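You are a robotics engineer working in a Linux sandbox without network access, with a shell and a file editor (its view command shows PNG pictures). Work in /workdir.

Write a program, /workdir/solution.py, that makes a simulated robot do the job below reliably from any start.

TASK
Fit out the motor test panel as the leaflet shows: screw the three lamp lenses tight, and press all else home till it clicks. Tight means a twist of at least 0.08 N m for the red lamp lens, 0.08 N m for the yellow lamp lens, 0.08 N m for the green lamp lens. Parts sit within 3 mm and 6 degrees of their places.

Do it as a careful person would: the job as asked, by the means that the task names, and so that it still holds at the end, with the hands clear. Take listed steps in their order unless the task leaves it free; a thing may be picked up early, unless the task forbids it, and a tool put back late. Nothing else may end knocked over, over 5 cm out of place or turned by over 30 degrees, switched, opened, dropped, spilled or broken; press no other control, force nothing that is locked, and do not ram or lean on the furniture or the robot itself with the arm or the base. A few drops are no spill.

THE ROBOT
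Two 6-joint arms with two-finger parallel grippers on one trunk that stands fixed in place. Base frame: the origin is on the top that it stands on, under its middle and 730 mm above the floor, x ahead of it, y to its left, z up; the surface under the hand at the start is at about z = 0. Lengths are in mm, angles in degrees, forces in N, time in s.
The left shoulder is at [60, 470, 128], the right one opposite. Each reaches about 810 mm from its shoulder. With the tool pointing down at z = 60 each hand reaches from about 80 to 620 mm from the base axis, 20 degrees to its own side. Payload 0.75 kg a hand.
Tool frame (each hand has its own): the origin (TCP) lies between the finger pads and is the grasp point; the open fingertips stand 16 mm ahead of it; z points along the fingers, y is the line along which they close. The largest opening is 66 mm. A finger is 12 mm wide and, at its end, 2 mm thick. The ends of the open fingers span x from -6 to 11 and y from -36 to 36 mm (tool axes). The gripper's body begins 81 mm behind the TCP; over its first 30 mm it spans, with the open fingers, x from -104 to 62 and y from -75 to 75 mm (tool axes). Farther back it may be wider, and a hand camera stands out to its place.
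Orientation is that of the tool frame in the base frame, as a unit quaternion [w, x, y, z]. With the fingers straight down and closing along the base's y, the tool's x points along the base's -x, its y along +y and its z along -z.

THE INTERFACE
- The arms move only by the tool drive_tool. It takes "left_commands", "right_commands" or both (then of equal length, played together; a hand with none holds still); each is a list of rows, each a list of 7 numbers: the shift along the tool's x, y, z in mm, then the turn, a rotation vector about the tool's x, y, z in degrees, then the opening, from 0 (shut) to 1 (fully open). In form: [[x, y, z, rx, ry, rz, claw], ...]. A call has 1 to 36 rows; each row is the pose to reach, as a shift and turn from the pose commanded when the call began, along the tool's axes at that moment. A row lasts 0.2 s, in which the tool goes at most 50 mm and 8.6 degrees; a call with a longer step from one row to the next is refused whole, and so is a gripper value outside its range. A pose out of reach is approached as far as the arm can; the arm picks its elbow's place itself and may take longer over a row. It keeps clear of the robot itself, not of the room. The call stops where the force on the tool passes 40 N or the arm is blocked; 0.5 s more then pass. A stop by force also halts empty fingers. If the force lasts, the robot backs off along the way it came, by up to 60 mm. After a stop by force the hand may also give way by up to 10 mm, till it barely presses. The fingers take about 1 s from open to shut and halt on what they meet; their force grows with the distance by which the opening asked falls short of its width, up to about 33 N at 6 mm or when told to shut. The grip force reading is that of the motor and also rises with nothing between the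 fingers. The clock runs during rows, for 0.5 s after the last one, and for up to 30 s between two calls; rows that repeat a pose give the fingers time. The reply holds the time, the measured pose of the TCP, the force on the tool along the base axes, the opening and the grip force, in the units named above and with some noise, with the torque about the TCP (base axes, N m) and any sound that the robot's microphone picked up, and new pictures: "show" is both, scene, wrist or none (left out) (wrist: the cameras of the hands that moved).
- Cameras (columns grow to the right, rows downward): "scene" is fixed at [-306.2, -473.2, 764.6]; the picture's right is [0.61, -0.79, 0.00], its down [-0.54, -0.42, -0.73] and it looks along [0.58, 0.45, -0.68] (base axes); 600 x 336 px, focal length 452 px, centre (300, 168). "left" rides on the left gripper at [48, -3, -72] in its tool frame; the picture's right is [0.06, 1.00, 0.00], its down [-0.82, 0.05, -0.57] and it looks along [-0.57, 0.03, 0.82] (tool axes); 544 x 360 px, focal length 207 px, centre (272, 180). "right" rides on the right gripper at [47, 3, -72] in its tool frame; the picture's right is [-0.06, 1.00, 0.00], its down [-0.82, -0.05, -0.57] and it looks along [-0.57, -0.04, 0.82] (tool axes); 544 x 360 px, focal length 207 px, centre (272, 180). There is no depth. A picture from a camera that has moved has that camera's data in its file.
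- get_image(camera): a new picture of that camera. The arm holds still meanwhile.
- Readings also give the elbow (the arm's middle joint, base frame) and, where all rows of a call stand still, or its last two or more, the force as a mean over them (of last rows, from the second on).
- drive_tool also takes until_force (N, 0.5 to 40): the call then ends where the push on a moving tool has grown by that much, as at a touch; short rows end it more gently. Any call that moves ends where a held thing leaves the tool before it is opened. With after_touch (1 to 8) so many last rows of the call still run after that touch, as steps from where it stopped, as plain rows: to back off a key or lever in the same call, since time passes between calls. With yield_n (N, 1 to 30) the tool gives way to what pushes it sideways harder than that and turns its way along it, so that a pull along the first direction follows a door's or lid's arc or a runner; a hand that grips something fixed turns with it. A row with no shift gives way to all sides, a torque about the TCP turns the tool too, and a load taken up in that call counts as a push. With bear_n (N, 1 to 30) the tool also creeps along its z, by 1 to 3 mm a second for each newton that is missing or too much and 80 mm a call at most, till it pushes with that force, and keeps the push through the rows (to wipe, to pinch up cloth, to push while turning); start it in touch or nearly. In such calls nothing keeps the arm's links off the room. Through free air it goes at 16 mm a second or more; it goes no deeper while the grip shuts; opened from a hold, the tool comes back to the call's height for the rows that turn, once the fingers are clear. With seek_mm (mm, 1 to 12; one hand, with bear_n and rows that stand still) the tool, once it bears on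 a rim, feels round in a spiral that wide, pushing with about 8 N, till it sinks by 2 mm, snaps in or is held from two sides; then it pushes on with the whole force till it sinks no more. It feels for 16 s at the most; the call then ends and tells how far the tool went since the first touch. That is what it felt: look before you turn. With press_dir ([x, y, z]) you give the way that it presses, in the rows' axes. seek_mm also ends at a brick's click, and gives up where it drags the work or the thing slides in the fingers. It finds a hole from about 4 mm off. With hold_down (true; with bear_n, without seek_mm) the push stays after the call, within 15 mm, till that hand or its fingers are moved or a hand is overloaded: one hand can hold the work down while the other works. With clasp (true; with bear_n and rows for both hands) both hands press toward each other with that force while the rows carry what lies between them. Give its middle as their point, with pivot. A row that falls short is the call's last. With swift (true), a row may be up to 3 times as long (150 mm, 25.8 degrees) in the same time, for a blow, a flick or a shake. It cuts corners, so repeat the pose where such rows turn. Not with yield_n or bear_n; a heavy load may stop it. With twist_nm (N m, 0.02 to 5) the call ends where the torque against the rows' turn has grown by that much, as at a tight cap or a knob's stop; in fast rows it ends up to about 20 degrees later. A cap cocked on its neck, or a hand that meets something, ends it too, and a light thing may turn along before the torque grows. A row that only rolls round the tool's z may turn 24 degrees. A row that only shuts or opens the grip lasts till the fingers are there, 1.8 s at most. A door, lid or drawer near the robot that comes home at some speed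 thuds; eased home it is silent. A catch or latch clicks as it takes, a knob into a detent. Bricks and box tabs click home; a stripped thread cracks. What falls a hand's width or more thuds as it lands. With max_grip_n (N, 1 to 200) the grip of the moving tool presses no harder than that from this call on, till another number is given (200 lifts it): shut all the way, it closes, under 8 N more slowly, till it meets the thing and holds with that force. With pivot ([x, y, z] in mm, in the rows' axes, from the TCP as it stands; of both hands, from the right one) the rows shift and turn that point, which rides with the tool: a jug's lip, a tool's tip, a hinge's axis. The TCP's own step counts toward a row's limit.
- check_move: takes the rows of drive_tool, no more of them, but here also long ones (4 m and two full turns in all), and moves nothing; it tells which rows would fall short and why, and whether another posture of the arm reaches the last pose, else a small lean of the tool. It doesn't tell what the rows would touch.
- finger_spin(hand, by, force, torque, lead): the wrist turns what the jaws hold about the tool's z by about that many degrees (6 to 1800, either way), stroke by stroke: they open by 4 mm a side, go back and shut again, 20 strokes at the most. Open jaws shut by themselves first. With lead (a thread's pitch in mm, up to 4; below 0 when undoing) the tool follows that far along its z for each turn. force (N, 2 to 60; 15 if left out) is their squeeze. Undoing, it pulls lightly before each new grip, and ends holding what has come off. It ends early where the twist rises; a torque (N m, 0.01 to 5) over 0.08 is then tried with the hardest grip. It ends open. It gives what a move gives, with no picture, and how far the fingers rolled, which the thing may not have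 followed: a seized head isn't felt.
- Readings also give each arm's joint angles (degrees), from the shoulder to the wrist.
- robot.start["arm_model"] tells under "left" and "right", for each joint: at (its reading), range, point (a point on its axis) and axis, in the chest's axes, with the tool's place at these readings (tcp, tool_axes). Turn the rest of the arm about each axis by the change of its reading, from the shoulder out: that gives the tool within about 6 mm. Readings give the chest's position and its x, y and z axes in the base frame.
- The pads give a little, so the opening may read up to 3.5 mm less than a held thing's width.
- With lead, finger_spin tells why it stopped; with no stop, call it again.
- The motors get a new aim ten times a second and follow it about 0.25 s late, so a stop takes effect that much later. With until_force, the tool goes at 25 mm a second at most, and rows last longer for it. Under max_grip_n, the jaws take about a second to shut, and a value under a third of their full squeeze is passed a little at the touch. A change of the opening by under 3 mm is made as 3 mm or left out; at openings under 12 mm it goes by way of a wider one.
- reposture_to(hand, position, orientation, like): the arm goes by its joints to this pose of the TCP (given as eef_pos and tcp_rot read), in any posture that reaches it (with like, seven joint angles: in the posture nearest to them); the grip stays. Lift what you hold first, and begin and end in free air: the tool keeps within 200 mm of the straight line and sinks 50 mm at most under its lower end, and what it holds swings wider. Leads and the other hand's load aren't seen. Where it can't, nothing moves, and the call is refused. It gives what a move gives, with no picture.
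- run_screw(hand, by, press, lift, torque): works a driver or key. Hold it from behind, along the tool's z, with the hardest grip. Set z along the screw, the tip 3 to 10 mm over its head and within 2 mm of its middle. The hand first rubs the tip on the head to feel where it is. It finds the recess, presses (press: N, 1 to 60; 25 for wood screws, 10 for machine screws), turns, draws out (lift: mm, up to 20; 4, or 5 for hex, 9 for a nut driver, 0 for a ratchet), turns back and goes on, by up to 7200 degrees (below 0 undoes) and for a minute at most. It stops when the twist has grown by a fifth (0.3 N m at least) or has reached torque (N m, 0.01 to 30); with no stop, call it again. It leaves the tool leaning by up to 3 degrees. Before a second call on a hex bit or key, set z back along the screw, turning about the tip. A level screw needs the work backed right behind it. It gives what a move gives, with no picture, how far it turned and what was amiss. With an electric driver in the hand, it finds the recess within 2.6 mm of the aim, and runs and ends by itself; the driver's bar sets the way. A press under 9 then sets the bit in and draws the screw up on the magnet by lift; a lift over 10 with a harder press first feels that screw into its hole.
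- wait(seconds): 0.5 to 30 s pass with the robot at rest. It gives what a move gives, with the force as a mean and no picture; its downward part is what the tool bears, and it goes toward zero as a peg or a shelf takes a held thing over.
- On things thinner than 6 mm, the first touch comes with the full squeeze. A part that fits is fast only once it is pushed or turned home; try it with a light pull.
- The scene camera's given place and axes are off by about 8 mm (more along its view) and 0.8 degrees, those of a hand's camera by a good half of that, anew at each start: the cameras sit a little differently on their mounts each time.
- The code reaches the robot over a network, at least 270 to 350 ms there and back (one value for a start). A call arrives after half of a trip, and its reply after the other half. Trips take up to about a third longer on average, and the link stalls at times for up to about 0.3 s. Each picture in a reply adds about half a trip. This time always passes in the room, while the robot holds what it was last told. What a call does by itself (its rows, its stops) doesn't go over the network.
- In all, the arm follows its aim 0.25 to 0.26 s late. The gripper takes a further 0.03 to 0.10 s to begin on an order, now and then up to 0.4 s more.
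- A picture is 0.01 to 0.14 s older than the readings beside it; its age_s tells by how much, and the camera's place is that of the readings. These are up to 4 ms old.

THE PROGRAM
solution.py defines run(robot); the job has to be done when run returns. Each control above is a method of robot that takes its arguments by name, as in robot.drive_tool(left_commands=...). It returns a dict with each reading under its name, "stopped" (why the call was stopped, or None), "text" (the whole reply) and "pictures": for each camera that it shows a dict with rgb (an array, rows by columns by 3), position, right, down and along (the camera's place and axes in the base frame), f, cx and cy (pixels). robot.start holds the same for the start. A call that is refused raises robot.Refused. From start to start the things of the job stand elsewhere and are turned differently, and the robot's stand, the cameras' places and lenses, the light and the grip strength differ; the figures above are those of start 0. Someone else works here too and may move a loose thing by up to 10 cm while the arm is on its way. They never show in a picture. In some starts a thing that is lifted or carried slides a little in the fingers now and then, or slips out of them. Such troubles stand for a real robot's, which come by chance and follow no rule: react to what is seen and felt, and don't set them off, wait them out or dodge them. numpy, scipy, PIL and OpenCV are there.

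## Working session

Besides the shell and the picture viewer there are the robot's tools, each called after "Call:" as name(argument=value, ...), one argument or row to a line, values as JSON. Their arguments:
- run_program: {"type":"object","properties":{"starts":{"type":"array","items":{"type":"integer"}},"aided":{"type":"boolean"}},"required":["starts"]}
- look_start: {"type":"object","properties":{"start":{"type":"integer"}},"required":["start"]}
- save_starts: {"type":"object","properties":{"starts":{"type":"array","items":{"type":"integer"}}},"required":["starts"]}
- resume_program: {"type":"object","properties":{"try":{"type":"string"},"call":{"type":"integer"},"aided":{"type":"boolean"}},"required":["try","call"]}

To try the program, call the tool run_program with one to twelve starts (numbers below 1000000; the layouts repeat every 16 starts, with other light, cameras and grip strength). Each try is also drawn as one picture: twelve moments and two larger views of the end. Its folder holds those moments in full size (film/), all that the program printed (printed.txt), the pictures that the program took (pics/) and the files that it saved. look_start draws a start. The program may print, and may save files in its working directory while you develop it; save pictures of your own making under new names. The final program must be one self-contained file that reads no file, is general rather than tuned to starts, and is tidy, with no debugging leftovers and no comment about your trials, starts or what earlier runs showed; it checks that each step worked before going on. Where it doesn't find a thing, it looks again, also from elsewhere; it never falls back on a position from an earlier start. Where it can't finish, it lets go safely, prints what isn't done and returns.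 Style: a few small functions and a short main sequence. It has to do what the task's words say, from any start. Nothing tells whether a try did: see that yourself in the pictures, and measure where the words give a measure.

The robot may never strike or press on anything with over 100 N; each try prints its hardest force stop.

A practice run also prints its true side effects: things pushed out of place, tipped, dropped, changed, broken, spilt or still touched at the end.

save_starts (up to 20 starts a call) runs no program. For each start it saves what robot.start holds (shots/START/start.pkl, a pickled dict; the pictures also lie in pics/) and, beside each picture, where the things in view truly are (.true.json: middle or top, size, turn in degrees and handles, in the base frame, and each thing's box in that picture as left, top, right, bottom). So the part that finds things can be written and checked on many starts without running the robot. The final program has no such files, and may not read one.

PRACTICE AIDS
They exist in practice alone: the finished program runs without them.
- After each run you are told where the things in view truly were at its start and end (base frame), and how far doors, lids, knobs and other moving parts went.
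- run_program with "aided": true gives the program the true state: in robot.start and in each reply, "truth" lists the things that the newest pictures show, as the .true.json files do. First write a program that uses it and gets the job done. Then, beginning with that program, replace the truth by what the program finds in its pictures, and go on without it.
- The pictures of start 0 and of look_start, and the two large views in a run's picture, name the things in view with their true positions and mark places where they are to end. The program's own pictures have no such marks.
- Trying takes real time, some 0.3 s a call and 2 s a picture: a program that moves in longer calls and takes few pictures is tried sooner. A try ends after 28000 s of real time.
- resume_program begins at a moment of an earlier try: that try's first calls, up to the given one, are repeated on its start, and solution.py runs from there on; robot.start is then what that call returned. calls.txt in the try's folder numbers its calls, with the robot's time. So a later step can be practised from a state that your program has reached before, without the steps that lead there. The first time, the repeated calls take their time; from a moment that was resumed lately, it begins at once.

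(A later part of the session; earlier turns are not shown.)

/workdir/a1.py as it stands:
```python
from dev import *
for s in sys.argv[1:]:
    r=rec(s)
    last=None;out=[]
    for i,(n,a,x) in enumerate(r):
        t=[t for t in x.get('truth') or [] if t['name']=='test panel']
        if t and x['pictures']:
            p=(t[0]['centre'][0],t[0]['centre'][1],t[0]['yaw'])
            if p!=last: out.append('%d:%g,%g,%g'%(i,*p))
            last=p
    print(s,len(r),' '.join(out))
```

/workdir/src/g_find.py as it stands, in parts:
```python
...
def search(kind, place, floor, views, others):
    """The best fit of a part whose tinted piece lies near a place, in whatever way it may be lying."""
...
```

Call:
run_program(
  starts=[40,41,42,43,44,45,46,47],
  aided=true,
)

```text
start 40: the program ran to its end; ended at 799 s after 415 calls; force stops 0; side effects: none; picture: runs/010_start40/film.png
truly, at the start (base frame, mm): cartridge fuse middle [265.0, 352.0, 19.0], turned -87.0 degrees; cartridge fuse middle [175.0, 358.0, 7.0], turned 7.0 degrees; cartridge fuse middle [326.0, 307.0, 16.0], turned 127.0 degrees; fuse cover middle [446.0, 390.0, 29.0], turned -20.0 degrees; black capacitor middle [421.0, 250.0, 27.0], turned -173.0 degrees; white capacitor middle [331.0, 558.0, 15.0], turned -79.0 degrees; link plug middle [430.0, -180.0, 16.0], turned -9.0 degrees; link plug middle [373.0, -272.0, 16.0], turned -126.0 degrees; link plug middle [243.0, -235.0, 16.0], turned 91.0 degrees; orange relay middle [441.0, -324.0, 26.0], turned -4.0 degrees; blue timer middle [301.0, -235.0, 26.0], turned -40.0 degrees; red lamp lens middle [343.0, -118.0, 17.0], turned 171.0 degrees; yellow lamp lens middle [433.0, -262.0, 22.0], turned -61.0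 degrees; green lamp lens middle [206.0, -169.0, 13.0], turned 3.0 degrees; test panel middle [330.0, 50.0, 26.0], turned -90.0 degrees; relay board middle [335.0, -245.0, 10.0], turned -90.0 degrees
truly, at the end (base frame, mm): cartridge fuse middle [265.0, 352.0, 19.0], turned -87.0 degrees; cartridge fuse middle [175.0, 358.0, 7.0], turned 7.0 degrees; cartridge fuse middle [326.0, 307.0, 16.0], turned 127.0 degrees; fuse cover middle [446.0, 390.0, 29.0], turned -20.0 degrees; black capacitor middle [421.0, 250.0, 27.0], turned -173.0 degrees; white capacitor middle [331.0, 558.0, 15.0], turned -79.0 degrees; link plug middle [430.0, -180.0, 16.0], turned -9.0 degrees; link plug middle [373.0, -272.0, 16.0], turned -129.0 degrees; link plug middle [243.0, -235.0, 16.0], turned 93.0 degrees; orange relay middle [441.0, -324.0, 26.0], turned -4.0 degrees; blue timer middle [301.0, -235.0, 26.0], turned -41.0 degrees; red lamp lens middle [258.0, 125.0, 50.0], turned 135.0 degrees; yellow lamp lens middle [258.0, 50.0, 50.0], turned 6.0 degrees; green lamp lens middle [258.0, -25.0, 50.0], turned 22.0 degrees; fuse board middle [320.0, 351.0, 12.0], turned -86.0 degrees; relay board middle [335.0, -245.0, 10.0], turned -90.0 degrees
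the yellow lamp lens is not tight yet; trying again
All parts are home and the lenses are tight.

start 41: the program ran to its end; ended at 616 s after 282 calls; force stops 0; side effects: none; picture: runs/010_start41/film.png
truly, at the start (base frame, mm): cartridge fuse middle [279.0, 156.0, 16.0], turned 39.0 degrees; cartridge fuse middle [407.0, 222.0, 7.0], turned 178.0 degrees; cartridge fuse middle [179.0, 219.0, 16.0], turned -160.0 degrees; fuse cover middle [341.0, 376.0, 31.0], turned -114.0 degrees; black capacitor middle [171.0, 333.0, 27.0], turned 150.0 degrees; white capacitor middle [319.0, 219.0, 24.0], turned -150.0 degrees; link plug middle [388.0, -211.0, 7.0], turned 95.0 degrees; link plug middle [216.0, -487.0, 12.0], turned -111.0 degrees; link plug middle [341.0, -233.0, 12.0], turned 90.0 degrees; orange relay middle [395.0, -433.0, 26.0], turned 17.0 degrees; blue timer middle [302.0, -499.0, 21.0], turned -68.0 degrees; red lamp lens middle [384.0, -369.0, 22.0], turned -176.0 degrees; yellow lamp lens middle [168.0, -262.0, 17.0], turned -76.0 degrees; green lamp lens middle [330.0, -397.0, 22.0], turned 162.0 degrees; test panel middle [280.0, -50.0, 26.0], turned -90.0 degrees; test panel leaflet middle [556.0, -63.0, 133.0], turned -95.0 degrees
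truly, at the end (base frame, mm): cartridge fuse middle [279.0, 156.0, 16.0], turned 39.0 degrees; cartridge fuse middle [407.0, 222.0, 7.0], turned 178.0 degrees; cartridge fuse middle [179.0, 219.0, 16.0], turned -160.0 degrees; fuse cover middle [341.0, 376.0, 31.0], turned -114.0 degrees; black capacitor middle [171.0, 333.0, 27.0], turned 150.0 degrees; white capacitor middle [319.0, 219.0, 24.0], turned -150.0 degrees; link plug middle [388.0, -211.0, 7.0], turned 95.0 degrees; link plug middle [216.0, -487.0, 12.0], turned -111.0 degrees; link plug middle [341.0, -233.0, 12.0], turned 90.0 degrees; orange relay middle [395.0, -433.0, 26.0], turned 17.0 degrees; blue timer middle [302.0, -499.0, 21.0], turned -68.0 degrees; red lamp lens middle [208.0, 25.0, 50.0], turned -99.0 degrees; yellow lamp lens middle [208.0, -50.0, 50.0], turned -46.0 degrees; green lamp lens middle [208.0, -125.0, 50.0], turned -141.0 degrees; relay board middle [291.0, -358.0, 10.0], turned -90.0 degrees; fuse board middle [276.0, 262.0, 12.0], turned -88.0 degrees
the grip on the green lamp lens missed; trying again
the green lamp lens is not where it was; trying again
All parts are home and the lenses are tight.

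start 42: the program ran to its end; ended at 800 s after 397 calls; force stops 0; side effects: none; picture: runs/010_start42/film.png
truly, at the start (base frame, mm): cartridge fuse middle [253.0, 438.0, 16.0], turned -95.0 degrees; cartridge fuse middle [219.0, 505.0, 16.0], turned -169.0 degrees; cartridge fuse middle [435.0, 574.0, 7.0], turned 32.0 degrees; fuse cover middle [355.0, 511.0, 31.0], turned -65.0 degrees; black capacitor middle [394.0, 363.0, 27.0], turned 158.0 degrees; white capacitor middle [197.0, 645.0, 15.0], turned -46.0 degrees; link plug middle [365.0, -259.0, 16.0], turned -105.0 degrees; link plug middle [324.0, -94.0, 16.0], turned 168.0 degrees; link plug middle [430.0, -135.0, 16.0], turned -61.0 degrees; orange relay middle [250.0, -215.0, 26.0], turned 2.0 degrees; blue timer middle [475.0, -192.0, 17.0], turned -109.0 degrees; red lamp lens middle [403.0, -15.0, 17.0], turned -89.0 degrees; yellow lamp lens middle [517.0, -40.0, 13.0], turned 96.0 degrees; green lamp lens middle [517.0, -236.0, 13.0], turned -79.0 degrees; test panel middle [330.0, 150.0, 26.0], turned -90.0 degrees; relay board middle [335.0, -145.0, 10.0], turned -90.0 degrees
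truly, at the end (base frame, mm): cartridge fuse middle [253.0, 438.0, 16.0], turned -95.0 degrees; cartridge fuse middle [219.0, 505.0, 16.0], turned -169.0 degrees; cartridge fuse middle [435.0, 574.0, 7.0], turned 32.0 degrees; fuse cover middle [355.0, 511.0, 31.0], turned -65.0 degrees; black capacitor middle [394.0, 363.0, 27.0], turned 158.0 degrees; white capacitor middle [197.0, 645.0, 15.0], turned -46.0 degrees; link plug middle [365.0, -259.0, 16.0], turned -97.0 degrees; link plug middle [324.0, -94.0, 16.0], turned 168.0 degrees; link plug middle [430.0, -135.0, 16.0], turned -61.0 degrees; orange relay middle [250.0, -215.0, 26.0], turned 2.0 degrees; blue timer middle [475.0, -192.0, 17.0], turned -109.0 degrees; red lamp lens middle [258.0, 225.0, 50.0], turned -73.0 degrees; yellow lamp lens middle [258.0, 150.0, 50.0], turned -20.0 degrees; green lamp lens middle [258.0, 75.0, 50.0], turned -177.0 degrees; fuse board middle [315.0, 457.0, 12.0], turned -86.0 degrees; test panel middle [330.0, 150.0, 26.0], turned -90.0 degrees
the yellow lamp lens has slid in the fingers; trying again
the green lamp lens has slid in the fingers; trying again
the green lamp lens is not in its socket; trying again
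the green lamp lens is not where it was; trying again
All parts are home and the lenses are tight.

start 43: the program ran to its end; ended at 615 s after 275 calls; force stops 0; side effects: none; picture: runs/010_start43/film.png
truly, at the start (base frame, mm): cartridge fuse middle [288.0, 499.0, 7.0], turned -49.0 degrees; cartridge fuse middle [344.0, 398.0, 16.0], turned 176.0 degrees; cartridge fuse middle [233.0, 250.0, 16.0], turned 20.0 degrees; fuse cover middle [459.0, 408.0, 29.0], turned -139.0 degrees; black capacitor middle [514.0, 266.0, 18.0], turned 158.0 degrees; white capacitor middle [252.0, 429.0, 24.0], turned -1.0 degrees; link plug middle [338.0, -154.0, 16.0], turned 132.0 degrees; link plug middle [265.0, -372.0, 9.0], turned -90.0 degrees; link plug middle [310.0, -120.0, 9.0], turned 87.0 degrees; orange relay middle [255.0, -291.0, 26.0], turned -13.0 degrees; blue timer middle [435.0, -290.0, 26.0], turned -56.0 degrees; red lamp lens middle [254.0, -113.0, 13.0], turned 179.0 degrees; yellow lamp lens middle [465.0, -361.0, 13.0], turned -96.0 degrees; green lamp lens middle [146.0, -172.0, 13.0], turned 106.0 degrees; test panel middle [330.0, 50.0, 26.0], turned -90.0 degrees; fuse board middle [329.0, 341.0, 12.0], turned -93.0 degrees
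truly, at the end (base frame, mm): cartridge fuse middle [288.0, 499.0, 7.0], turned -49.0 degrees; cartridge fuse middle [344.0, 398.0, 16.0], turned 176.0 degrees; cartridge fuse middle [233.0, 250.0, 16.0], turned 20.0 degrees; fuse cover middle [459.0, 408.0, 29.0], turned -139.0 degrees; black capacitor middle [514.0, 266.0, 18.0], turned 158.0 degrees; white capacitor middle [252.0, 429.0, 24.0], turned -1.0 degrees; link plug middle [338.0, -154.0, 16.0], turned 137.0 degrees; link plug middle [265.0, -372.0, 9.0], turned -90.0 degrees; link plug middle [310.0, -120.0, 9.0], turned 87.0 degrees; orange relay middle [255.0, -291.0, 26.0], turned -12.0 degrees; blue timer middle [435.0, -290.0, 26.0], turned -57.0 degrees; red lamp lens middle [258.0, 125.0, 50.0], turned 163.0 degrees; yellow lamp lens middle [258.0, 50.0, 50.0], turned 5.0 degrees; green lamp lens middle [258.0, -25.0, 50.0], turned 125.0 degrees; fuse board middle [329.0, 341.0, 12.0], turned -93.0 degrees; relay board middle [335.0, -245.0, 10.0], turned -90.0 degrees
All parts are home and the lenses are tight.

start 44: the program ran to its end; ended at 687 s after 353 calls; force stops 0; side effects: none; picture: runs/010_start44/film.png
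truly, at the start (base frame, mm): cartridge fuse middle [226.0, 287.0, 16.0], turned 89.0 degrees; cartridge fuse middle [411.0, 151.0, 7.0], turned 79.0 degrees; cartridge fuse middle [405.0, 285.0, 16.0], turned -156.0 degrees; fuse cover middle [445.0, 422.0, 27.0], turned -68.0 degrees; black capacitor middle [233.0, 347.0, 27.0], turned 156.0 degrees; white capacitor middle [229.0, 213.0, 24.0], turned 73.0 degrees; link plug middle [381.0, -161.0, 11.0], turned 90.0 degrees; link plug middle [326.0, -199.0, 16.0], turned 107.0 degrees; link plug middle [216.0, -303.0, 9.0], turned 174.0 degrees; orange relay middle [245.0, -205.0, 26.0], turned 80.0 degrees; blue timer middle [476.0, -324.0, 17.0], turned -97.0 degrees; red lamp lens middle [285.0, -401.0, 22.0], turned -154.0 degrees; yellow lamp lens middle [233.0, -457.0, 12.0], turned 168.0 degrees; green lamp lens middle [355.0, -295.0, 22.0], turned 87.0 degrees; test panel middle [330.0, 0.0, 26.0], turned -90.0 degrees; relay board middle [335.0, -295.0, 10.0], turned -90.0 degrees
truly, at the end (base frame, mm): cartridge fuse middle [226.0, 287.0, 16.0], turned 89.0 degrees; cartridge fuse middle [410.0, 151.0, 7.0], turned 80.0 degrees; cartridge fuse middle [405.0, 285.0, 16.0], turned -156.0 degrees; black capacitor middle [233.0, 347.0, 27.0], turned 156.0 degrees; white capacitor middle [229.0, 213.0, 24.0], turned 73.0 degrees; link plug middle [381.0, -161.0, 11.0], turned 90.0 degrees; link plug middle [326.0, -199.0, 16.0], turned 110.0 degrees; link plug middle [216.0, -303.0, 9.0], turned 174.0 degrees; orange relay middle [245.0, -205.0, 26.0], turned 81.0 degrees; blue timer middle [476.0, -324.0, 17.0], turned -97.0 degrees; red lamp lens middle [258.0, 75.0, 50.0], turned -125.0 degrees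; yellow lamp lens middle [258.0, 0.0, 50.0], turned 58.0 degrees; green lamp lens middle [258.0, -75.0, 50.0], turned 120.0 degrees; fuse board middle [335.0, 295.0, 12.0], turned -90.0 degrees; relay board middle [335.0, -295.0, 10.0], turned -90.0 degrees
All parts are home and the lenses are tight.

start 45: the program ran to its end; ended at 541 s after 238 calls; force stops 0; side effects: none; picture: runs/010_start45/film.png
truly, at the start (base frame, mm): cartridge fuse middle [313.0, 479.0, 7.0], turned -74.0 degrees; cartridge fuse middle [155.0, 230.0, 12.0], turned -85.0 degrees; fuse cover middle [345.0, 390.0, 31.0], turned -90.0 degrees; black capacitor middle [92.0, 319.0, 18.0], turned -29.0 degrees; white capacitor middle [455.0, 275.0, 15.0], turned -149.0 degrees; link plug middle [180.0, -386.0, 7.0], turned 100.0 degrees; link plug middle [269.0, -182.0, 16.0], turned -73.0 degrees; link plug middle [294.0, -264.0, 16.0], turned 152.0 degrees; orange relay middle [387.0, -118.0, 17.0], turned 80.0 degrees; blue timer middle [161.0, -214.0, 24.0], turned 177.0 degrees; red lamp lens middle [363.0, -449.0, 13.0], turned 175.0 degrees; yellow lamp lens middle [175.0, -274.0, 22.0], turned -55.0 degrees; green lamp lens middle [402.0, -277.0, 17.0], turned 77.0 degrees; test panel middle [280.0, 50.0, 26.0], turned -90.0 degrees; fuse board middle [285.0, 345.0, 12.0], turned -90.0 degrees; relay board middle [280.0, -250.0, 10.0], turned -93.0 degrees
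truly, at the end (base frame, mm): cartridge fuse middle [313.0, 479.0, 7.0], turned -74.0 degrees; cartridge fuse middle [267.0, 233.0, 16.0], turned 145.0 degrees; fuse cover middle [345.0, 390.0, 31.0], turned -90.0 degrees; black capacitor middle [92.0, 319.0, 18.0], turned -29.0 degrees; white capacitor middle [455.0, 275.0, 15.0], turned -149.0 degrees; link plug middle [180.0, -386.0, 7.0], turned 100.0 degrees; link plug middle [269.0, -182.0, 16.0], turned -69.0 degrees; link plug middle [294.0, -264.0, 16.0], turned 150.0 degrees; orange relay middle [387.0, -118.0, 17.0], turned 80.0 degrees; blue timer middle [161.0, -214.0, 24.0], turned 177.0 degrees; red lamp lens middle [208.0, 125.0, 50.0], turned 115.0 degrees; yellow lamp lens middle [208.0, 50.0, 50.0], turned -19.0 degrees; green lamp lens middle [208.0, -25.0, 50.0], turned 128.0 degrees; fuse board middle [285.0, 345.0, 12.0], turned -90.0 degrees; relay board middle [280.0, -250.0, 10.0], turned -93.0 degrees
All parts are home and the lenses are tight.

start 46: the program ran to its end; ended at 627 s after 318 calls; force stops 0; side effects: none; picture: runs/010_start46/film.png
truly, at the start (base frame, mm): cartridge fuse middle [297.0, 287.0, 16.0], turned -167.0 degrees; cartridge fuse middle [253.0, 489.0, 16.0], turned -155.0 degrees; cartridge fuse middle [243.0, 325.0, 16.0], turned 151.0 degrees; fuse cover middle [442.0, 407.0, 31.0], turned 172.0 degrees; black capacitor middle [390.0, 484.0, 27.0], turned -68.0 degrees; white capacitor middle [333.0, 486.0, 24.0], turned -27.0 degrees; link plug middle [250.0, -253.0, 16.0], turned -83.0 degrees; link plug middle [458.0, -153.0, 9.0], turned 21.0 degrees; link plug middle [202.0, -303.0, 15.0], turned -163.0 degrees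; orange relay middle [475.0, -297.0, 21.0], turned -31.0 degrees; blue timer middle [465.0, -208.0, 22.0], turned 0.0 degrees; red lamp lens middle [209.0, -78.0, 13.0], turned 1.0 degrees; yellow lamp lens middle [354.0, -150.0, 22.0], turned -149.0 degrees; green lamp lens middle [332.0, -225.0, 22.0], turned -99.0 degrees; relay board middle [335.0, -195.0, 10.0], turned -90.0 degrees; test panel middle [330.0, 100.0, 26.0], turned -90.0 degrees
truly, at the end (base frame, mm): cartridge fuse middle [297.0, 287.0, 16.0], turned -167.0 degrees; cartridge fuse middle [253.0, 489.0, 16.0], turned -155.0 degrees; cartridge fuse middle [243.0, 325.0, 16.0], turned 151.0 degrees; fuse cover middle [442.0, 407.0, 31.0], turned 172.0 degrees; black capacitor middle [390.0, 484.0, 27.0], turned -68.0 degrees; white capacitor middle [333.0, 486.0, 24.0], turned -27.0 degrees; link plug middle [250.0, -253.0, 16.0], turned -82.0 degrees; link plug middle [458.0, -153.0, 9.0], turned 21.0 degrees; link plug middle [202.0, -303.0, 15.0], turned -163.0 degrees; orange relay middle [475.0, -297.0, 21.0], turned -31.0 degrees; blue timer middle [465.0, -208.0, 22.0], turned 0.0 degrees; red lamp lens middle [258.0, 175.0, 50.0], turned 4.0 degrees; yellow lamp lens middle [258.0, 100.0, 50.0], turned -117.0 degrees; green lamp lens middle [258.0, 25.0, 50.0], turned -92.0 degrees; fuse board middle [347.0, 392.0, 12.0], turned -91.0 degrees; relay board middle [335.0, -195.0, 10.0], turned -90.0 degrees
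All parts are home and the lenses are tight.

start 47: the program ran to its end; ended at 554 s after 249 calls; force stops 0; side effects: none; picture: runs/010_start47/film.png
truly, at the start (base frame, mm): cartridge fuse middle [325.0, 304.0, 16.0], turned -170.0 degrees; cartridge fuse middle [197.0, 302.0, 7.0], turned 123.0 degrees; cartridge fuse middle [215.0, 355.0, 13.0], turned -75.0 degrees; fuse cover middle [460.0, 381.0, 29.0], turned -1.0 degrees; black capacitor middle [279.0, 375.0, 27.0], turned -163.0 degrees; white capacitor middle [497.0, 319.0, 15.0], turned 9.0 degrees; link plug middle [359.0, -227.0, 16.0], turned 130.0 degrees; link plug middle [399.0, -332.0, 16.0], turned -96.0 degrees; link plug middle [456.0, -333.0, 9.0], turned -7.0 degrees; orange relay middle [319.0, -315.0, 26.0], turned -100.0 degrees; blue timer middle [240.0, -205.0, 26.0], turned 85.0 degrees; red lamp lens middle [234.0, -370.0, 22.0], turned -70.0 degrees; green lamp lens middle [303.0, -226.0, 22.0], turned 141.0 degrees; test panel middle [330.0, 0.0, 26.0], turned -90.0 degrees; fuse board middle [335.0, 303.0, 12.0], turned -90.0 degrees; relay board middle [335.0, -295.0, 10.0], turned -90.0 degrees
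truly, at the end (base frame, mm): cartridge fuse middle [325.0, 304.0, 16.0], turned -170.0 degrees; cartridge fuse middle [197.0, 302.0, 7.0], turned 123.0 degrees; cartridge fuse middle [215.0, 355.0, 13.0], turned -75.0 degrees; fuse cover middle [460.0, 381.0, 29.0], turned -1.0 degrees; black capacitor middle [279.0, 375.0, 27.0], turned -163.0 degrees; white capacitor middle [497.0, 319.0, 15.0], turned 9.0 degrees; link plug middle [359.0, -227.0, 16.0], turned 128.0 degrees; link plug middle [399.0, -332.0, 16.0], turned -100.0 degrees; link plug middle [456.0, -333.0, 9.0], turned -7.0 degrees; orange relay middle [319.0, -315.0, 26.0], turned -99.0 degrees; blue timer middle [240.0, -205.0, 26.0], turned 85.0 degrees; red lamp lens middle [258.0, 75.0, 50.0], turned -9.0 degrees; yellow lamp lens middle [258.0, 0.0, 50.0], turned 67.0 degrees; fuse board middle [335.0, 303.0, 12.0], turned -90.0 degrees; relay board middle [335.0, -295.0, 10.0], turned -90.0 degrees
the yellow lamp lens has slid in the fingers; trying again
All parts are home and the lenses are tight.
```

```bash
cd /workdir; python3 a1.py runs/010_start4* 2>&1 | tail -20; grep -v "   find" runs/010_start40/notes.txt | grep -n "turn\|extra\|stroke\|HOME\|TROUBLE\|over seat" | head -130 | cut -c1-170
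```

```text
Traceback (most recent call last):
  File "/workdir/a1.py", line 3, in <module>
    r=rec(s)
  File "/workdir/dev.py", line 25, in rec
    f=open('/workdir/runs/%s/rec.pkl'%run,'rb');out=[]
FileNotFoundError: [Errno 2] No such file or directory: '/workdir/runs/runs/010_start40/rec.pkl'
82:47 165s over seat 0.91 58 [-0.27 -1.38 3.69] 4.31
83:52 175s turn 78 0.04 [-1.08 0.16 -0.73] [4.6 -7.9 11.8] 0.00 26.20
84:53 177s turn 156 0.02 [-0.75 0.74 -1.06] [1.3 -3.7 9.8] 0.04 26.20
85:54 179s turn 234 -0.01 [-0.14 0.61 -1.42] [0.6 -3.3 4.3] -0.03 26.20
86:55 181s turn 310 0.01 [-0.13 -0.13 -1.64] [1.9 -5.8 3.7] 0.03 26.20
87:55 181s stroke 0 
88:62 195s turn 388 -0.05 [-0.32 0.24 -0.67] [1.7 -5.1 8.6] 0.03 25.10
89:63 197s turn 466 -0.01 [-0.34 0.21 -0.76] [-0.8 0.2 3.9] 0.02 25.10
90:64 199s turn 544 0.04 [-0.1 0.05 -1.17] [2.8 -4.2 8.6] 0.02 25.10
91:65 201s turn 620 0.02 [0.12 -0.12 -1.29] [0.9 -3.9 2.1] -0.01 25.10
92:65 201s stroke 0 
93:72 215s turn 698 -0.05 [-0.27 0.18 -0.66] [0.9 -2.7 4.3] 0.02 26.20
94:73 217s turn 776 0.02 [-0.12 0.34 -1.04] [0.5 -2.9 2.7] -0.02 26.20
95:74 219s turn 854 0.08 [0.01 0.38 -1.39] [0.3 -0.3 3. ] -0.03 26.20
96:75 221s turn 930 -0.01 [0.06 0.07 -1.65] [0. -1.5 2.6] 0.03 26.20
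97:75 221s stroke 0 
98:82 234s turn 1008 0.02 [-0.38 0.04 -0.6 ] [-1.5 0. 4.9] -0.02 25.40
99:83 236s turn 1050 0.04 [-0.35 0.51 -0.98] [4.4 -5.4 9.3] 0.05 25.10
100:84 237s turn 1058 0.02 [-0.21 0.6 -1.03] [-0.8 0.1 4.9] 0.03 25.10
101:85 238s turn 1066 0.02 [-0.21 0.61 -1.04] [0.1 -0.3 6. ] 0.07 25.10
102:86 239s turn 1074 0.02 [-0.11 0.66 -1.21] [0. -0.1 5.4] 0.06 25.10
103:87 240s turn 1082 0.06 [-0.11 0.67 -1.3 ] [-0.7 -0.2 4.5] 0.09 25.10
104:88 242s turn 1090 0.08 [0.01 0.68 -1.28] [0.4 -2.8 5.9] 0.09 25.10
105:89 243s turn 1098 0.09 [0.06 0.76 -1.3 ] [1.1 -1.4 5.1] 0.19 25.10
106:90 244s turn 1106 0.17 [-0.3 1.05 -1.29] [-1.2 -1. 3.5] 0.21 25.10
107:91 245s turn 1108 0.17 [-0.31 1.22 -1.3 ] [2. -4.1 7. ] 0.30 25.10
108:92 246s turn 1110 0.17 [-0.31 1.4 -1.4 ] [2.1 -2.9 7.3] 0.26 25.10
109:93 247s extra -1 23.98 0.00 0.03 25.10
110:94 248s extra -1 23.28 -0.05 -0.01 25.10
111:95 249s extra -1 22.78 -0.14 -0.08 25.10
112:96 250s extra -1 21.78 -0.14 -0.10 25.10
113:97 251s extra -1 20.79 -0.14 -0.18 25.10
114:98 252s extra -1 19.90 -0.16 -0.17 25.10
115:99 253s extra -1 18.88 -0.16 -0.19 25.10
116:100 254s extra -1 17.98 -0.18 -0.17 25.10
117:101 256s extra -2 15.87 -0.16 -0.20 25.10
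118:102 257s extra -2 13.98 -0.18 -0.16 25.10
119:103 258s extra -2 11.57 -0.10 -0.16 25.10
120:104 259s extra -2 10.21 -0.22 -0.26 25.10
121:105 260s extra 2 10.29 0.13 0.19 25.10
122:106 261s extra 2 12.09 0.16 0.21 25.10
123:107 262s extra 2 13.70 0.24 0.23 25.10
124:108 263s extra 2 16.18 0.15 0.20 25.10
125:109 264s extra 1 16.98 0.18 0.20 25.10
126:110 265s extra 1 17.88 0.20 0.20 25.10
127:111 266s extra 1 19.09 0.16 0.21 25.10
128:112 267s extra 1 19.60 0.25 0.19 25.10
129:113 268s extra 1 20.60 0.25 0.25 25.10
130:114 269s extra 1 21.58 0.26 0.27 25.10
131:115 270s extra 1 22.49 0.27 0.29 25.10
132:116 271s extra 1 23.68 0.24 0.30 25.10
133:117 272s extra 1 24.70 0.24 0.26 25.40
134:118 274s extra 1 26.09 0.16 0.22 25.40
135:118 274s stroke 3 
137:123 283s over seat 0.93 69 [0.06 -0.86 -0.45] 0.68
138:123 283s HOME red lamp lens
152:141 332s over seat 0.86 53 [0.01 0.71 4.12] 2.39
153:146 342s turn 78 0.06 [-0.09 0.11 -0.61] [6. 16.9 10.4] 0.03 26.20
154:147 344s turn 156 0.06 [0.03 0.18 -1. ] [2.9 10. 6.3] 0.04 26.20
155:148 346s turn 234 0.10 [0.21 0.08 -0.9 ] [-3.5 -9.3 0.4] 0.01 26.20
156:149 347s turn 310 0.08 [0.21 0.05 -1.28] [4.4 13.2 7.3] 0.04 26.20
157:149 347s stroke 0 
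158:156 362s turn 388 0.06 [-0.04 0.14 -0.39] [3.1 9.7 7. ] 0.04 25.90
159:157 363s turn 466 0.05 [0.06 0.12 -0.36] [4. 11.4 7.9] 0.06 25.90
160:158 365s turn 544 0.06 [0.04 -0.04 -0.65] [2.9 6.7 4.8] 0.07 25.90
161:159 367s turn 620 0.10 [-0.08 -0.17 -1.22] [1.5 4.4 3.1] 0.06 25.90
162:159 367s stroke 0 
163:166 381s turn 698 0.08 [0.23 -0.11 -0.93] [3.2 10.3 6.7] 0.02 25.10
164:167 383s turn 776 0.08 [-0.03 -0.25 -1.12] [1.3 2.7 3.1] 0.06 25.10
165:168 385s turn 854 0.02 [-0.26 -0.19 -1.5 ] [3.1 9.2 5.9] 0.08 25.10
166:169 387s turn 930 0.01 [-0.15 0.26 -1.63] [6.7 16.3 9.8] 0.06 25.10
167:169 387s stroke 0 
168:176 401s turn 1008 0.06 [-0.01 -0. -0.45] [3.4 11.6 8.1] 0.02 26.20
169:177 402s turn 1050 0.06 [-0.03 -0.07 -0.64] [5.1 11.9 8.5] 0.08 26.20
170:178 403s turn 1058 0.04 [-0.03 -0.09 -0.61] [-1. -0.4 4.1] 0.05 26.20
171:179 404s turn 1066 0.03 [-0.05 -0.14 -0.74] [-0.9 -3.6 0.8] 0.02 26.20
172:180 406s turn 1074 0.06 [-0.01 -0.05 -0.77] [0. 1.1 3.1] 0.13 26.20
173:181 407s turn 1082 0.04 [-0.04 -0.39 -0.86] [-4.2 -10. 0. ] 0.09 26.20
174:182 408s turn 1090 0.06 [-0.13 -0.67 -1.1 ] [4. 8.7 5.7] 0.12 26.20
175:183 410s turn 1098 -0.01 [-0.7 -1.27 -2.77] [-3.2 -9.2 0.2] 0.02 25.40
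176:184 411s turn 1106 0.19 [-1.01 -1.49 -2.77] [-1.1 -0.4 4.9] 0.21 25.10
177:185 412s turn 1108 0.10 [-1.25 -1.74 -2.78] [-8.1 -18.9 -0.4] 0.18 25.10
178:186 413s turn 1116 0.19 [-1.68 -1.75 -2.78] [-3.6 -6.7 1.7] 0.17 25.10
179:187 414s turn 1118 0.13 [-1.7 -1.65 -2.75] [-2.8 -5.1 1.7] 0.26 25.10
180:188 415s turn 1126 0.21 [-2.9 -2.31 -2.75] [-8. -19. -0.4] 0.25 25.40
181:188 415s stroke 1 
182:196 429s turn 1134 0.15 [0.15 0.29 -1.26] [5.9 13.9 11.1] 0.23 25.40
183:197 430s turn 1136 0.11 [0.2 0.39 -1.55] [6.3 14.3 9. ] 0.28 25.40
184:198 431s turn 1144 0.15 [0.31 0.31 -1.55] [-2.6 -5.6 1.5] 0.23 26.20
185:199 432s turn 1146 0.08 [0.07 0.19 -1.56] [-4.8 -12.2 -0.4] 0.15 26.20
186:200 433s turn 1154 0.06 [-1.09 -0.19 -1.66] [-6.8 -18.2 1.1] 0.10 26.20
187:201 434s turn 1162 0.06 [-1.32 0.03 -1.75] [-2.1 -5.1 2.6] 0.06 25.70
188:202 435s turn 1170 0.15 [-1.95 0.1 -1.83] [-5.1 -8.7 1.8] 0.24 25.40
189:203 436s turn 1172 0.10 [-1.97 0.18 -1.92] [-5.3 -11. 0.4] 0.26 25.70
190:204 437s turn 1180 0.21 [-2.34 0.64 -2.09] [1.4 8.1 7.3] 0.23 26.20
191:205 439s turn 1182 0.17 [-2.44 0.69 -2.19] [-3.5 -6.8 0.7] 0.20 26.20
192:206 440s turn 1184 0.12 [-2.68 0.92 -2.17] [1.7 11. 5.3] 0.22 26.20
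193:207 441s turn 1192 0.08 [-2.81 1.51 -2.58] [3.3 12.8 5. ] 0.16 26.20
194:208 442s turn 1200 0.05 [-2.49 1.9 -2.87] [1.6 11.2 4.6] 0.11 25.40
195:209 443s turn 1208 0.19 [-3.21 2.79 -2.64] [-2.7 -3.3 0.8] 0.31 25.40
196:209 443s stroke 1 
197:217 456s turn 1216 0.17 [-0.12 -0.29 -0.54] [1.8 3.5 5.4] 0.16 25.90
198:218 458s turn 1218 0.08 [-0.4 -0.78 -0.41] [0.3 -2.1 4.9] 0.13 25.90
199:219 459s turn 1226 0.15 [-0.15 -0.65 -0.7 ] [-5.3 -14.3 -0.7] 0.16 26.50
200:220 460s turn 1228 0.08 [-0.23 -0.76 -0.91] [5. 11.7 7.6] 0.19 26.20
201:221 461s turn 1236 0.12 [-0.81 -0.94 -1.33] [-2.2 -4.4 1.6] 0.14 26.20
202:222 462s turn 1244 0.13 [-1.01 -1.01 -1.48] [1.9 6.2 5.5] 0.10 25.90
203:223 463s turn 1252 0.14 [-1.16 -1.06 -1.68] [2.6 8.6 5.5] 0.18 25.90
204:224 464s turn 1260 0.15 [-0.15 -1.06 -2.38] [8. 19.3 9. ] 0.20 26.20
205:225 465s turn 1262 0.13 [0.37 -1.3 -2.45] [5.8 10. 5.8] 0.26 26.20
206:226 466s turn 1270 0.10 [2.14 -2.22 -2.48] [2. -0.3 0.6] 0.12 25.90
207:227 467s turn 1278 0.05 [2.35 -2.87 -2.75] [1.7 -0.8 0.7] 0.15 25.90
208:227 467s stroke 0 
210:236 491s over seat 0.93 69 [-0.6 -0.08 -0.51] 1.17
211:236 491s TROUBLE the yellow lamp lens is not tight yet
213:241 507s over seat 0.91 35 [-0.58 0.53 0.56] 2.30
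214:246 516s turn 1286 0.19 [-0.11 0.17 -0.38] [5.4 11.4 10.5] 0.24 25.40
215:247 517s turn 1288 0.13 [-0.13 0.1 -0.47] [0.6 0.5 4.8] 0.22 25.40
216:248 518s turn 1296 0.23 [1.22 0.86 -0.43] [2.3 3.4 2.5] 0.33 25.90
217:249 519s turn 1298 0.19 [1.7 0.97 -0.45] [1.8 0.5 1.6] 0.32 25.90
218:250 520s turn 1300 0.17 [1.82 1.15 -0.27] [4.8 7.5 5.6] 0.28 26.20
219:251 522s extra -1 -134.18 0.04 0.06 25.90
220:252 523s extra -1 -134.40 -0.10 0.01 25.90
221:253 524s extra -1 -135.20 -0.14 -0.11 25.90
222:254 525s extra -1 -136.19 -0.14 -0.15 25.90
223:255 526s extra -1 -137.07 -0.16 -0.09 25.90
224:256 527s extra -1 -138.00 -0.18 -0.11 25.90
225:257 528s extra -1 -138.99 -0.18 -0.07 25.90
226:258 529s extra -1 -140.29 -0.12 -0.13 25.70
227:259 530s extra -2 -142.37 -0.11 -0.12 25.70
```

```bash
cd /workdir; python3 a1.py 010_start4{0,1,2,3,4,5,6,7} 2>&1 | tail -20; cat > a8.py <<'E'
import re,sys,numpy as np
free=[];
for run in sys.argv[1:]:
    seq=[]
    for l in open('runs/%s/notes.txt'%run):
        w=l.split()
        if w[2]=='turn':
            t,tw,tq=float(w[3]),float(w[4]),float(w[-2])
            off=[float(x) for x in re.search(r'\[(.*?)\]',l).group(1).split()]
            if t<1040: free.append((tw,tq))
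            else: seq.append('%d:%d/%d(%.0f)'%(t,tw*100,tq*100,np.hypot(*off[:2])))
        elif w[2]=='stroke' and seq: seq.append('|')
        elif w[2] in('HOME','TROUBLE') and seq: print(run[-2:],' '.join(w[2:5]),' '.join(seq));seq=[]
f=np.array(free);print(f.mean(0),f.std(0),f.max(0),np.corrcoef(f.T)[0,1],f.mean(1).max(),np.sort(f.mean(1))[-10:])
E
python3 a8.py 010_start4{0,1,2,3,4,5,6,7}
```

```text
010_start40 416 0:330,50,-90
010_start41 283 0:280,-50,-90
010_start42 398 0:330,150,-90
010_start43 276 0:330,50,-90
010_start44 354 0:330,0,-90
010_start45 239 0:280,50,-90
010_start46 319 0:330,100,-90
010_start47 250 0:330,0,-90
40 HOME red lamp 1050:4/5(1) 1058:2/3(1) 1066:2/7(1) 1074:2/6(1) 1082:6/9(1) 1090:8/9(1) 1098:9/19(1) 1106:17/21(1) 1108:17/30(1) 1110:17/26(1) |
40 TROUBLE the yellow 1050:6/8(0) 1058:4/5(0) 1066:3/2(0) 1074:6/13(0) 1082:4/9(0) 1090:6/12(1) 1098:-1/2(1) 1106:19/21(2) 1108:10/18(2) 1116:19/17(2) 1118:13/26(2) 1126:21/25(4) | 1134:15/23(0) 1136:11/28(0) 1144:15/23(0) 1146:8/15(0) 1154:6/10(1) 1162:6/6(1) 1170:15/24(2) 1172:10/26(2) 1180:21/23(2) 1182:17/20(3) 1184:12/22(3) 1192:8/16(3) 1200:5/11(3) 1208:19/31(4) | 1216:17/16(0) 1218:8/13(1) 1226:15/16(1) 1228:8/19(1) 1236:12/14(1) 1244:13/10(1) 1252:14/18(2) 1260:15/20(1) 1262:13/26(1) 1270:10/12(3) 1278:5/15(4) |
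40 HOME yellow lamp 1286:19/24(0) 1288:13/22(0) 1296:23/33(1) 1298:19/32(2) 1300:17/28(2) |
40 HOME green lamp 1050:0/0(0) 1058:5/4(0) 1066:5/8(0) 1074:2/5(0) 1082:5/6(0) 1090:7/11(0) 1098:9/17(0) 1106:16/19(0) 1108:12/19(0) 1116:14/19(1) 1118:7/12(1) 1126:5/6(2) 1134:9/9(2) 1142:16/21(2) 1144:12/23(2) 1152:5/6(4) | 1160:14/24(1) 1162:3/13(1) 1170:9/7(1) 1178:8/14(1) 1186:12/28(2) 1194:7/22(3) 1202:11/14(3) 1210:3/10(5) | 1218:12/19(0) 1226:5/-1(1) 1234:0/6(2) 1242:22/30(3) 1244:18/21(3) 1246:16/23(3) |
41 HOME red lamp 1050:5/8(1) 1058:6/9(1) 1066:1/5(1) 1074:3/9(1) 1082:3/5(1) 1090:9/15(1) 1098:10/17(1) 1106:5/13(1) 1114:23/34(1) 1116:21/30(1) 1118:23/31(1) |
41 HOME yellow lamp 1050:2/6(1) 1058:2/7(1) 1066:4/5(1) 1074:2/2(1) 1082:4/6(2) 1090:7/15(2) 1098:17/21(2) 1100:11/23(2) 1108:13/18(2) 1116:15/20(2) 1118:2/9(2) 1126:6/21(2) 1134:21/32(2) 1136:14/30(2) 1144:15/28(3) 1146:8/14(3) 1154:10/17(5) | 1162:4/11(1) 1170:8/20(0) 1178:20/33(1) 1180:19/31(1) 1182:24/36(1) |
41 HOME green lamp 1050:7/7(0) 1058:3/6(0) 1066:7/5(0) 1074:9/10(0) 1082:7/6(0) 1090:11/14(0) 1098:7/14(0) 1106:10/17(0) 1114:23/33(1) 1116:16/25(1) 1118:14/33(1) |
42 HOME red lamp 1050:0/0(1) 1058:-2/2(1) 1066:2/8(1) 1074:3/7(1) 1082:9/12(1) 1090:2/12(1) 1098:9/17(1) 1106:14/22(1) 1108:12/26(1) 1116:14/32(2) 1118:9/26(2) 1126:27/38(3) 1128:12/28(3) 1136:22/21(5) | 1144:18/33(0) 1146:20/27(1) 1148:23/37(1) |
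42 HOME yellow lamp 1050:4/0(0) 1058:3/1(0) 1066:5/10(0) 1074:9/12(0) 1082:9/14(0) 1090:16/33(0) 1092:9/27(0) 1100:25/34(1) 1102:18/31(2) 1104:11/20(2) 1112:7/8(3) 1120:16/22(2) 1122:14/27(2) 1130:20/32(2) 1132:18/33(2) 1134:18/28(3) |
42 HOME green lamp 1050:5/1(0) 1058:1/6(0) 1066:6/6(0) 1074:7/5(0) 1082:5/13(0) 1090:10/12(0) 1098:15/21(0) 1100:10/14(0) 1108:6/22(0) 1116:10/14(1) 1124:6/9(1) 1132:14/31(2) 1140:19/28(2) 1142:17/26(3) 1144:19/31(3) |
43 HOME red lamp 1050:5/3(1) 1058:4/6(1) 1066:4/9(1) 1074:11/14(1) 1082:12/18(1) 1090:16/21(1) 1092:13/22(1) 1100:-2/4(1) 1108:15/22(1) 1110:15/19(1) 1112:16/24(1) |
43 HOME yellow lamp 1050:7/5(2) 1058:5/4(2) 1066:7/9(2) 1074:8/7(2) 1082:12/14(2) 1090:12/11(2) 1098:3/5(2) 1106:10/12(2) 1114:16/26(2) 1116:8/22(2) 1124:14/20(3) 1126:18/23(3) 1128:18/26(3) |
43 HOME green lamp 1050:1/2(2) 1058:5/6(2) 1066:3/2(2) 1074:5/6(2) 1082:3/10(2) 1090:6/17(2) 1098:10/15(2) 1106:12/23(2) 1114:14/27(2) 1122:17/26(3) 1124:12/23(3) 1132:16/18(5) | 1140:18/26(1) 1142:21/33(2) 1144:18/30(2) |
44 HOME red lamp 1050:8/7(1) 1058:3/5(1) 1066:7/7(1) 1074:5/5(2) 1082:9/10(2) 1090:3/4(2) 1098:15/13(2) 1100:10/9(2) 1108:18/18(2) 1110:16/16(2) 1112:18/18(2) |
44 HOME yellow lamp 1050:3/5(1) 1058:3/1(1) 1066:16/13(1) 1068:5/12(1) 1076:15/17(1) 1078:4/13(1) 1086:16/22(1) 1088:2/9(1) 1096:7/12(1) 1104:17/22(1) 1106:15/22(2) 1108:12/25(2) 1116:21/30(2) 1118:15/22(3) 1120:15/28(3) |
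44 HOME green lamp 1050:5/8(1) 1058:-1/-2(1) 1066:0/-1(1) 1074:-6/-2(1) 1082:7/3(1) 1090:7/7(1) 1098:11/11(1) 1106:14/21(1) 1108:11/22(1) 1116:20/30(2) 1118:14/24(2) 1120:12/23(2) 1128:18/20(3) 1130:5/20(4) | 1138:20/30(0) 1140:21/34(0) 1142:21/26(1) |
45 HOME red lamp 1050:4/0(1) 1058:6/7(1) 1066:8/13(1) 1074:11/16(1) 1082:10/17(1) 1090:22/33(1) 1092:18/30(1) 1094:20/28(1) |
45 HOME yellow lamp 1050:4/6(1) 1058:5/6(1) 1066:6/2(1) 1074:3/4(1) 1082:8/9(1) 1090:12/14(1) 1098:12/19(1) 1106:12/16(1) 1114:23/27(2) 1116:19/27(2) 1118:19/28(2) |
45 HOME green lamp 1050:7/-1(0) 1058:3/4(0) 1066:1/4(0) 1074:7/7(0) 1082:7/12(0) 1090:14/10(0) 1098:10/17(0) 1106:21/33(1) 1108:25/34(1) 1110:16/26(1) |
46 HOME red lamp 1050:-1/3(1) 1058:7/11(1) 1066:4/11(1) 1074:11/13(1) 1082:11/15(1) 1090:15/23(1) 1092:15/24(1) 1094:17/25(1) |
46 HOME yellow lamp 1050:-2/6(0) 1058:3/9(0) 1066:7/8(0) 1074:5/11(0) 1082:12/13(0) 1090:11/18(0) 1098:14/23(0) 1100:14/15(0) 1108:11/27(0) 1116:23/36(1) 1118:22/36(1) 1120:21/36(1) |
46 HOME green lamp 1050:10/6(1) 1058:11/13(1) 1066:11/12(1) 1074:13/18(1) 1082:13/20(1) 1090:13/19(1) 1098:19/23(2) 1100:20/31(2) 1102:22/32(2) |
47 HOME red lamp 1050:4/2(1) 1058:10/9(1) 1066:3/-2(1) 1074:6/5(1) 1082:6/9(1) 1090:11/15(1) 1098:15/14(1) 1100:17/25(1) 1102:4/12(1) 1110:23/26(2) 1112:28/32(2) 1114:22/27(2) |
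47 HOME yellow lamp 1050:1/5(0) 1058:3/5(1) 1066:9/9(1) 1074:10/18(0) 1082:14/14(0) 1084:11/12(0) 1092:14/17(0) 1094:11/22(0) 1102:21/28(1) 1104:23/34(1) 1106:23/35(1) |
47 HOME green lamp 1050:1/2(0) 1058:8/5(0) 1066:2/0(0) 1074:4/3(0) 1082:8/11(0) 1090:8/11(0) 1098:9/18(0) 1106:10/19(0) 1114:11/23(1) 1122:6/4(1) 1130:17/27(1) 1132:20/26(1) 1134:20/30(1) |
[0.05076923 0.02230769] [0.03478023 0.03377615] [0.12 0.11] 0.3046116487197987 0.1 [0.09  0.09  0.09  0.09  0.09  0.095 0.095 0.095 0.095 0.1  ]
```

```bash
cd /workdir; for s in 41 42 47; do echo == $s; grep -v "   find\| turn \|  extra\|stroke" runs/010_start$s/notes.txt | grep -B14 -A6 "TROUBLE" | cut -c1-190; done; for s in 40 41 42 43 44 45 46 47; do grep tinted runs/010_start$s/notes.txt; done | awk '$(NF-1)>0.42{print $NF, $0}' | sort -n | head -20
```

```text
== 41
113 289s panel 0.88 464 [0.27 -0.14 -0.79]
115 293s above [0.09 -0.12 10.55 -0.05 -0.02 -0.16] [0.8 2.2 -0.1]
117 298s feel 0 [-0.3 0.43 6.09 0.14 0.01 -0.08] [-2. -6.2 7.2]
122 312s panel 0.85 350 [-0.33 -0.04 -0.33]
122 312s over seat 0.92 55 [-0.69 -1.06 4.38] 3.55
193 436s panel 0.72 285 [-0.05 0.16 -0.16]
193 436s over seat 0.94 65 [0.12 0.83 -0.92] 2.62
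193 436s HOME yellow lamp lens
195 442s locate green lamp lens 0.93 70 [336.04 -397.61 21. ] 0.36 [1.05 -0.76 3.64]
195 442s tinted green lamp lens 0.93 0.86
195 442s take 0.02 right [338.2 -399.12 29.08] 0.36 27 43.00
196 446s last look 0.97 37 [-0.23 -0.08 -0.27]
198 450s at grip [-1.17 -0.12 -0.29 -0.02 0.12 -0.23] [-1.5 -0.1 -1.5]
199 452s shut 0.00 27 [-0.88 -0.02 -0.08 0.01 0.05 -0.23] [-1.2 -0.7 -1.4]
199 452s TROUBLE the grip on the green lamp lens missed
205 464s locate green lamp lens 0.00 64 [326.19 -407.85 18.7 ] 0.00 [-9.62 -10.16 -2.81]
205 464s tinted green lamp lens 0.00 0.00
205 464s TROUBLE the green lamp lens is not where it was
209 473s find green lamp lens 0.96 30 [296.61 -342.69 18.39] 0.17
209 473s tinted green lamp lens 0.96 0.97
209 473s seek green lamp lens [335.81 -397.7 20. ] loose
211 478s locate green lamp lens 0.94 72 [295.5 -342.73 21.33] 0.08 [-1.11 -0.04 2.94]
211 478s tinted green lamp lens 0.94 0.86
211 478s take 0.00 right [297.97 -341.82 29.01] 0.08 27 43.00
== 42
135 291s panel 0.87 234 [-0.17 -0.14 -0.25]
135 291s over seat 0.91 70 [-0.74 0.19 -0.56] 1.42
135 291s HOME red lamp lens
138 304s locate yellow lamp lens 0.84 102 [517.44 -38.18 14.7 ] 90.28 [-1.81 1.15 -4.55]
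138 304s tinted yellow lamp lens 0.84 0.99
138 304s take 1.18 right [514.99 -38.52 22.5 ] 40.28 27 43.00
139 310s last look 0.86 74 [-1.13 -0.07 0.84]
141 314s at grip [0.86 -0.25 1.2 0.17 -0.07 -0.35] [5.4 6.8 -0.6]
142 315s shut 25.70 27 [0.42 -0.2 0.96 -0.02 -0.01 -0.14] [-4.7 -6.7 0. ]
143 317s in hand 0.81 0.81 46 0.83 47 [1.62 0.02 0.56 -0.34 -5.03 -0.64] [2.28 -0.14 0.59 -0.29 -9.53 0.65]
143 317s deliver 1.26 True [251.92 142.74 50.48] 55.89 43.00
145 326s in hand 0.67 0.62 45 0.89 45 [-0.62 -0.04 -0.17 0.02 2.09 -0.03] [-2.83 -0.2 2.06 0.13 17.95 0.22]
145 326s SLID
145 326s panel 0.90 407 [0.14 0.82 0.35]
145 326s TROUBLE the yellow lamp lens has slid in the fingers
147 329s deliver 0.56 True [249.97 146.9 53.84] 37.96 43.00
148 331s in hand 0.83 0.76 44 0.88 46 [-0.13 0.18 0.01 0.38 0.9 0.04] [2.42 0.01 -1.54 0.56 -16.01 0.85]
148 331s panel 0.95 504 [-0.2 0.46 -0.25]
153 340s above [0.06 0.06 10.74 0.04 -0.08 -0. ] [1.8 9.1 0.6]
155 344s feel 0 [2.61 -0.14 5.64 0.26 -0.4 -0.01] [1.8 -10.3 1.3]
161 362s panel 0.88 277 [-0.1 -0.38 -0.14]
--
243 482s panel 0.93 476 [0.19 -0.25 -0.03]
243 482s over seat 0.94 71 [-0.36 -0.54 -0.25] 1.50
243 482s HOME yellow lamp lens
246 494s locate green lamp lens 0.82 127 [519.18 -233.55 16.39] 94.29 [-4. -0.29 1.22]
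246 494s tinted green lamp lens 0.82 0.97
246 494s take 3.74 right [516. -240.76 27.03] 48.36 27 43.00
247 500s last look 0.84 72 [-0.61 -0.62 -0.82]
251 507s at grip [0.87 -0.11 2.26 0.18 -0.14 -0.08] [1.8 -0.2 -0.3]
252 508s shut 25.40 27 [1.15 -0.21 2.45 0.23 -0.12 -0.25] [1.4 -2. 0.4]
253 510s in hand 0.86 0.86 44 0.86 45 [0.87 0.28 0.45 0.33 -0.01 1.09] [0.88 0.18 0.35 -0.3 0.12 0.82]
253 510s deliver 0.80 True [258.81 59.32 51.6 ] 55.30 43.00
254 515s in hand 0.60 0.33 44 0.77 39 [0.26 -0.02 0.06 -0.05 -1.13 -0.02] [-3.78 -0.05 6.37 0.28 18.13 -0.39]
254 515s SLID
254 515s panel 0.89 404 [0.24 0.11 0.15]
254 515s TROUBLE the green lamp lens has slid in the fingers
256 518s deliver 0.42 True [270.79 63.76 58.96] 37.18 43.00
257 521s in hand 0.77 0.69 38 0.83 40 [0.07 0.12 0.04 0.13 0.26 -0.48] [-0.33 0.1 -0.22 -0.09 3.36 -0.37]
257 521s panel 0.83 254 [0.01 0.5 0.3 ]
261 528s above [0.07 0.16 10.23 0.1 -0.03 0.02] [1.9 2.5 -0.2]
263 532s feel 0 [-0.51 0.81 7.05 0.46 0.3 -0.41] [3.3 6.6 6.9]
268 546s panel 0.88 414 [-0.04 -0.3 -0.2 ]
268 546s over seat 0.00 38 [0. 0. 0.] 0.00
268 546s TROUBLE the green lamp lens is not in its socket
272 554s locate green lamp lens 0.00 74 [258.49 75.57 49.6 ] 0.00 [0. 0. 0.]
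272 554s tinted green lamp lens 0.00 0.00
272 554s find fuse cover 0.04 142 [415.22 -33.34 27.09] 2.71
272 554s tinted fuse cover 0.04 0.43
272 554s find fuse cover 0.03 254 [220.08 87.88 26.69] 4.86
272 554s tinted fuse cover 0.03 0.13
272 554s TROUBLE the green lamp lens is not where it was
274 557s seek green lamp lens [258.49 75.57 20. ] lost
277 568s find fuse 0.61 45 [351.48 266.09 44.31] 87.95
277 568s tinted fuse 0.61 0.00
277 568s find fuse 0.60 64 [316.29 266.84 43.34] 94.39
277 568s tinted fuse 0.60 0.00
277 568s find fuse 0.35 68 [334.59 192.54 43.97] 83.73
== 47
98 246s panel 0.77 321 [0.27 -0.15 0.27]
98 246s over seat 0.94 68 [-0.33 0.51 0.03] 2.51
98 246s HOME red lamp lens
101 255s locate yellow lamp lens 0.79 137 [159.2 -263.56 14.34] 91.91 [2.89 -1.4 -0.37]
101 255s tinted yellow lamp lens 0.79 0.97
101 255s take 1.36 right [161.74 -264.46 22.07] 41.91 27 43.00
102 261s last look 0.79 84 [0.88 0.26 -0. ]
104 265s at grip [-0.17 0.08 0.25 0.09 0.09 -0.03] [-5.9 -2.9 -0.9]
105 266s shut 25.60 27 [-0.2 0.09 0.26 -0.15 0.18 -0.28] [1.6 0.2 -0.2]
106 268s in hand 0.67 0.66 51 0.76 49 [0.61 -0.05 0.13 0.56 -2.48 0.05] [-2.09 0.02 3.59 -0.15 18.76 0.09]
106 268s deliver 0.74 True [255. -2.47 51.24] 53.45 43.00
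107 274s in hand 0.66 0.64 51 0.85 50 [-0.28 0.08 0.07 0.64 2.83 0.33] [-1.57 -0.04 1.58 0.04 14. 0.42]
107 274s SLID
107 274s panel 0.89 399 [-0.32 -0.05 -0.43]
107 274s TROUBLE the yellow lamp lens has slid in the fingers
109 278s deliver 0.42 True [268.99 2.1 53.46] 39.45 43.00
111 290s in hand 0.85 0.88 50 0.90 49 [-0.02 0.14 0.05 0.11 0.43 -0.68] [-1.89 0.12 2.53 -0.04 18.18 -0.28]
111 290s panel 0.94 143 [-0.21 0.21 0.4 ]
113 294s above [0.37 -0.18 10.17 0.11 -0.09 0.16] [-4.1 -5.7 -1.4]
115 297s feel 0 [-0.62 0.35 5.58 0.2 0.17 -0.07] [-5.2 -9.2 6.8]
120 311s panel 0.87 343 [-0.27 -0.09 -0.51]
0.00 277 568s tinted fuse 0.60 0.00
0.00 277 568s tinted fuse 0.61 0.00
0.00 30 88s tinted fuse 0.63 0.00
0.00 30 91s tinted fuse 0.62 0.00
0.10 30 91s tinted fuse cover 0.90 0.10
0.13 30 91s tinted fuse 0.67 0.13
0.16 30 88s tinted fuse cover 0.92 0.16
0.21 30 91s tinted fuse 0.74 0.21
0.23 30 91s tinted fuse 0.69 0.23
0.24 30 88s tinted fuse 0.71 0.24
0.25 30 88s tinted fuse 0.55 0.25
0.26 30 89s tinted fuse 0.75 0.26
0.29 30 89s tinted fuse cover 0.84 0.29
0.29 30 91s tinted fuse 0.68 0.29
0.30 30 89s tinted fuse 0.66 0.30
0.31 30 90s tinted fuse cover 0.74 0.31
0.31 30 91s tinted fuse 0.69 0.31
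0.33 30 89s tinted fuse 0.64 0.33
0.33 30 90s tinted fuse 0.63 0.33
0.33 30 91s tinted fuse 0.73 0.33
```

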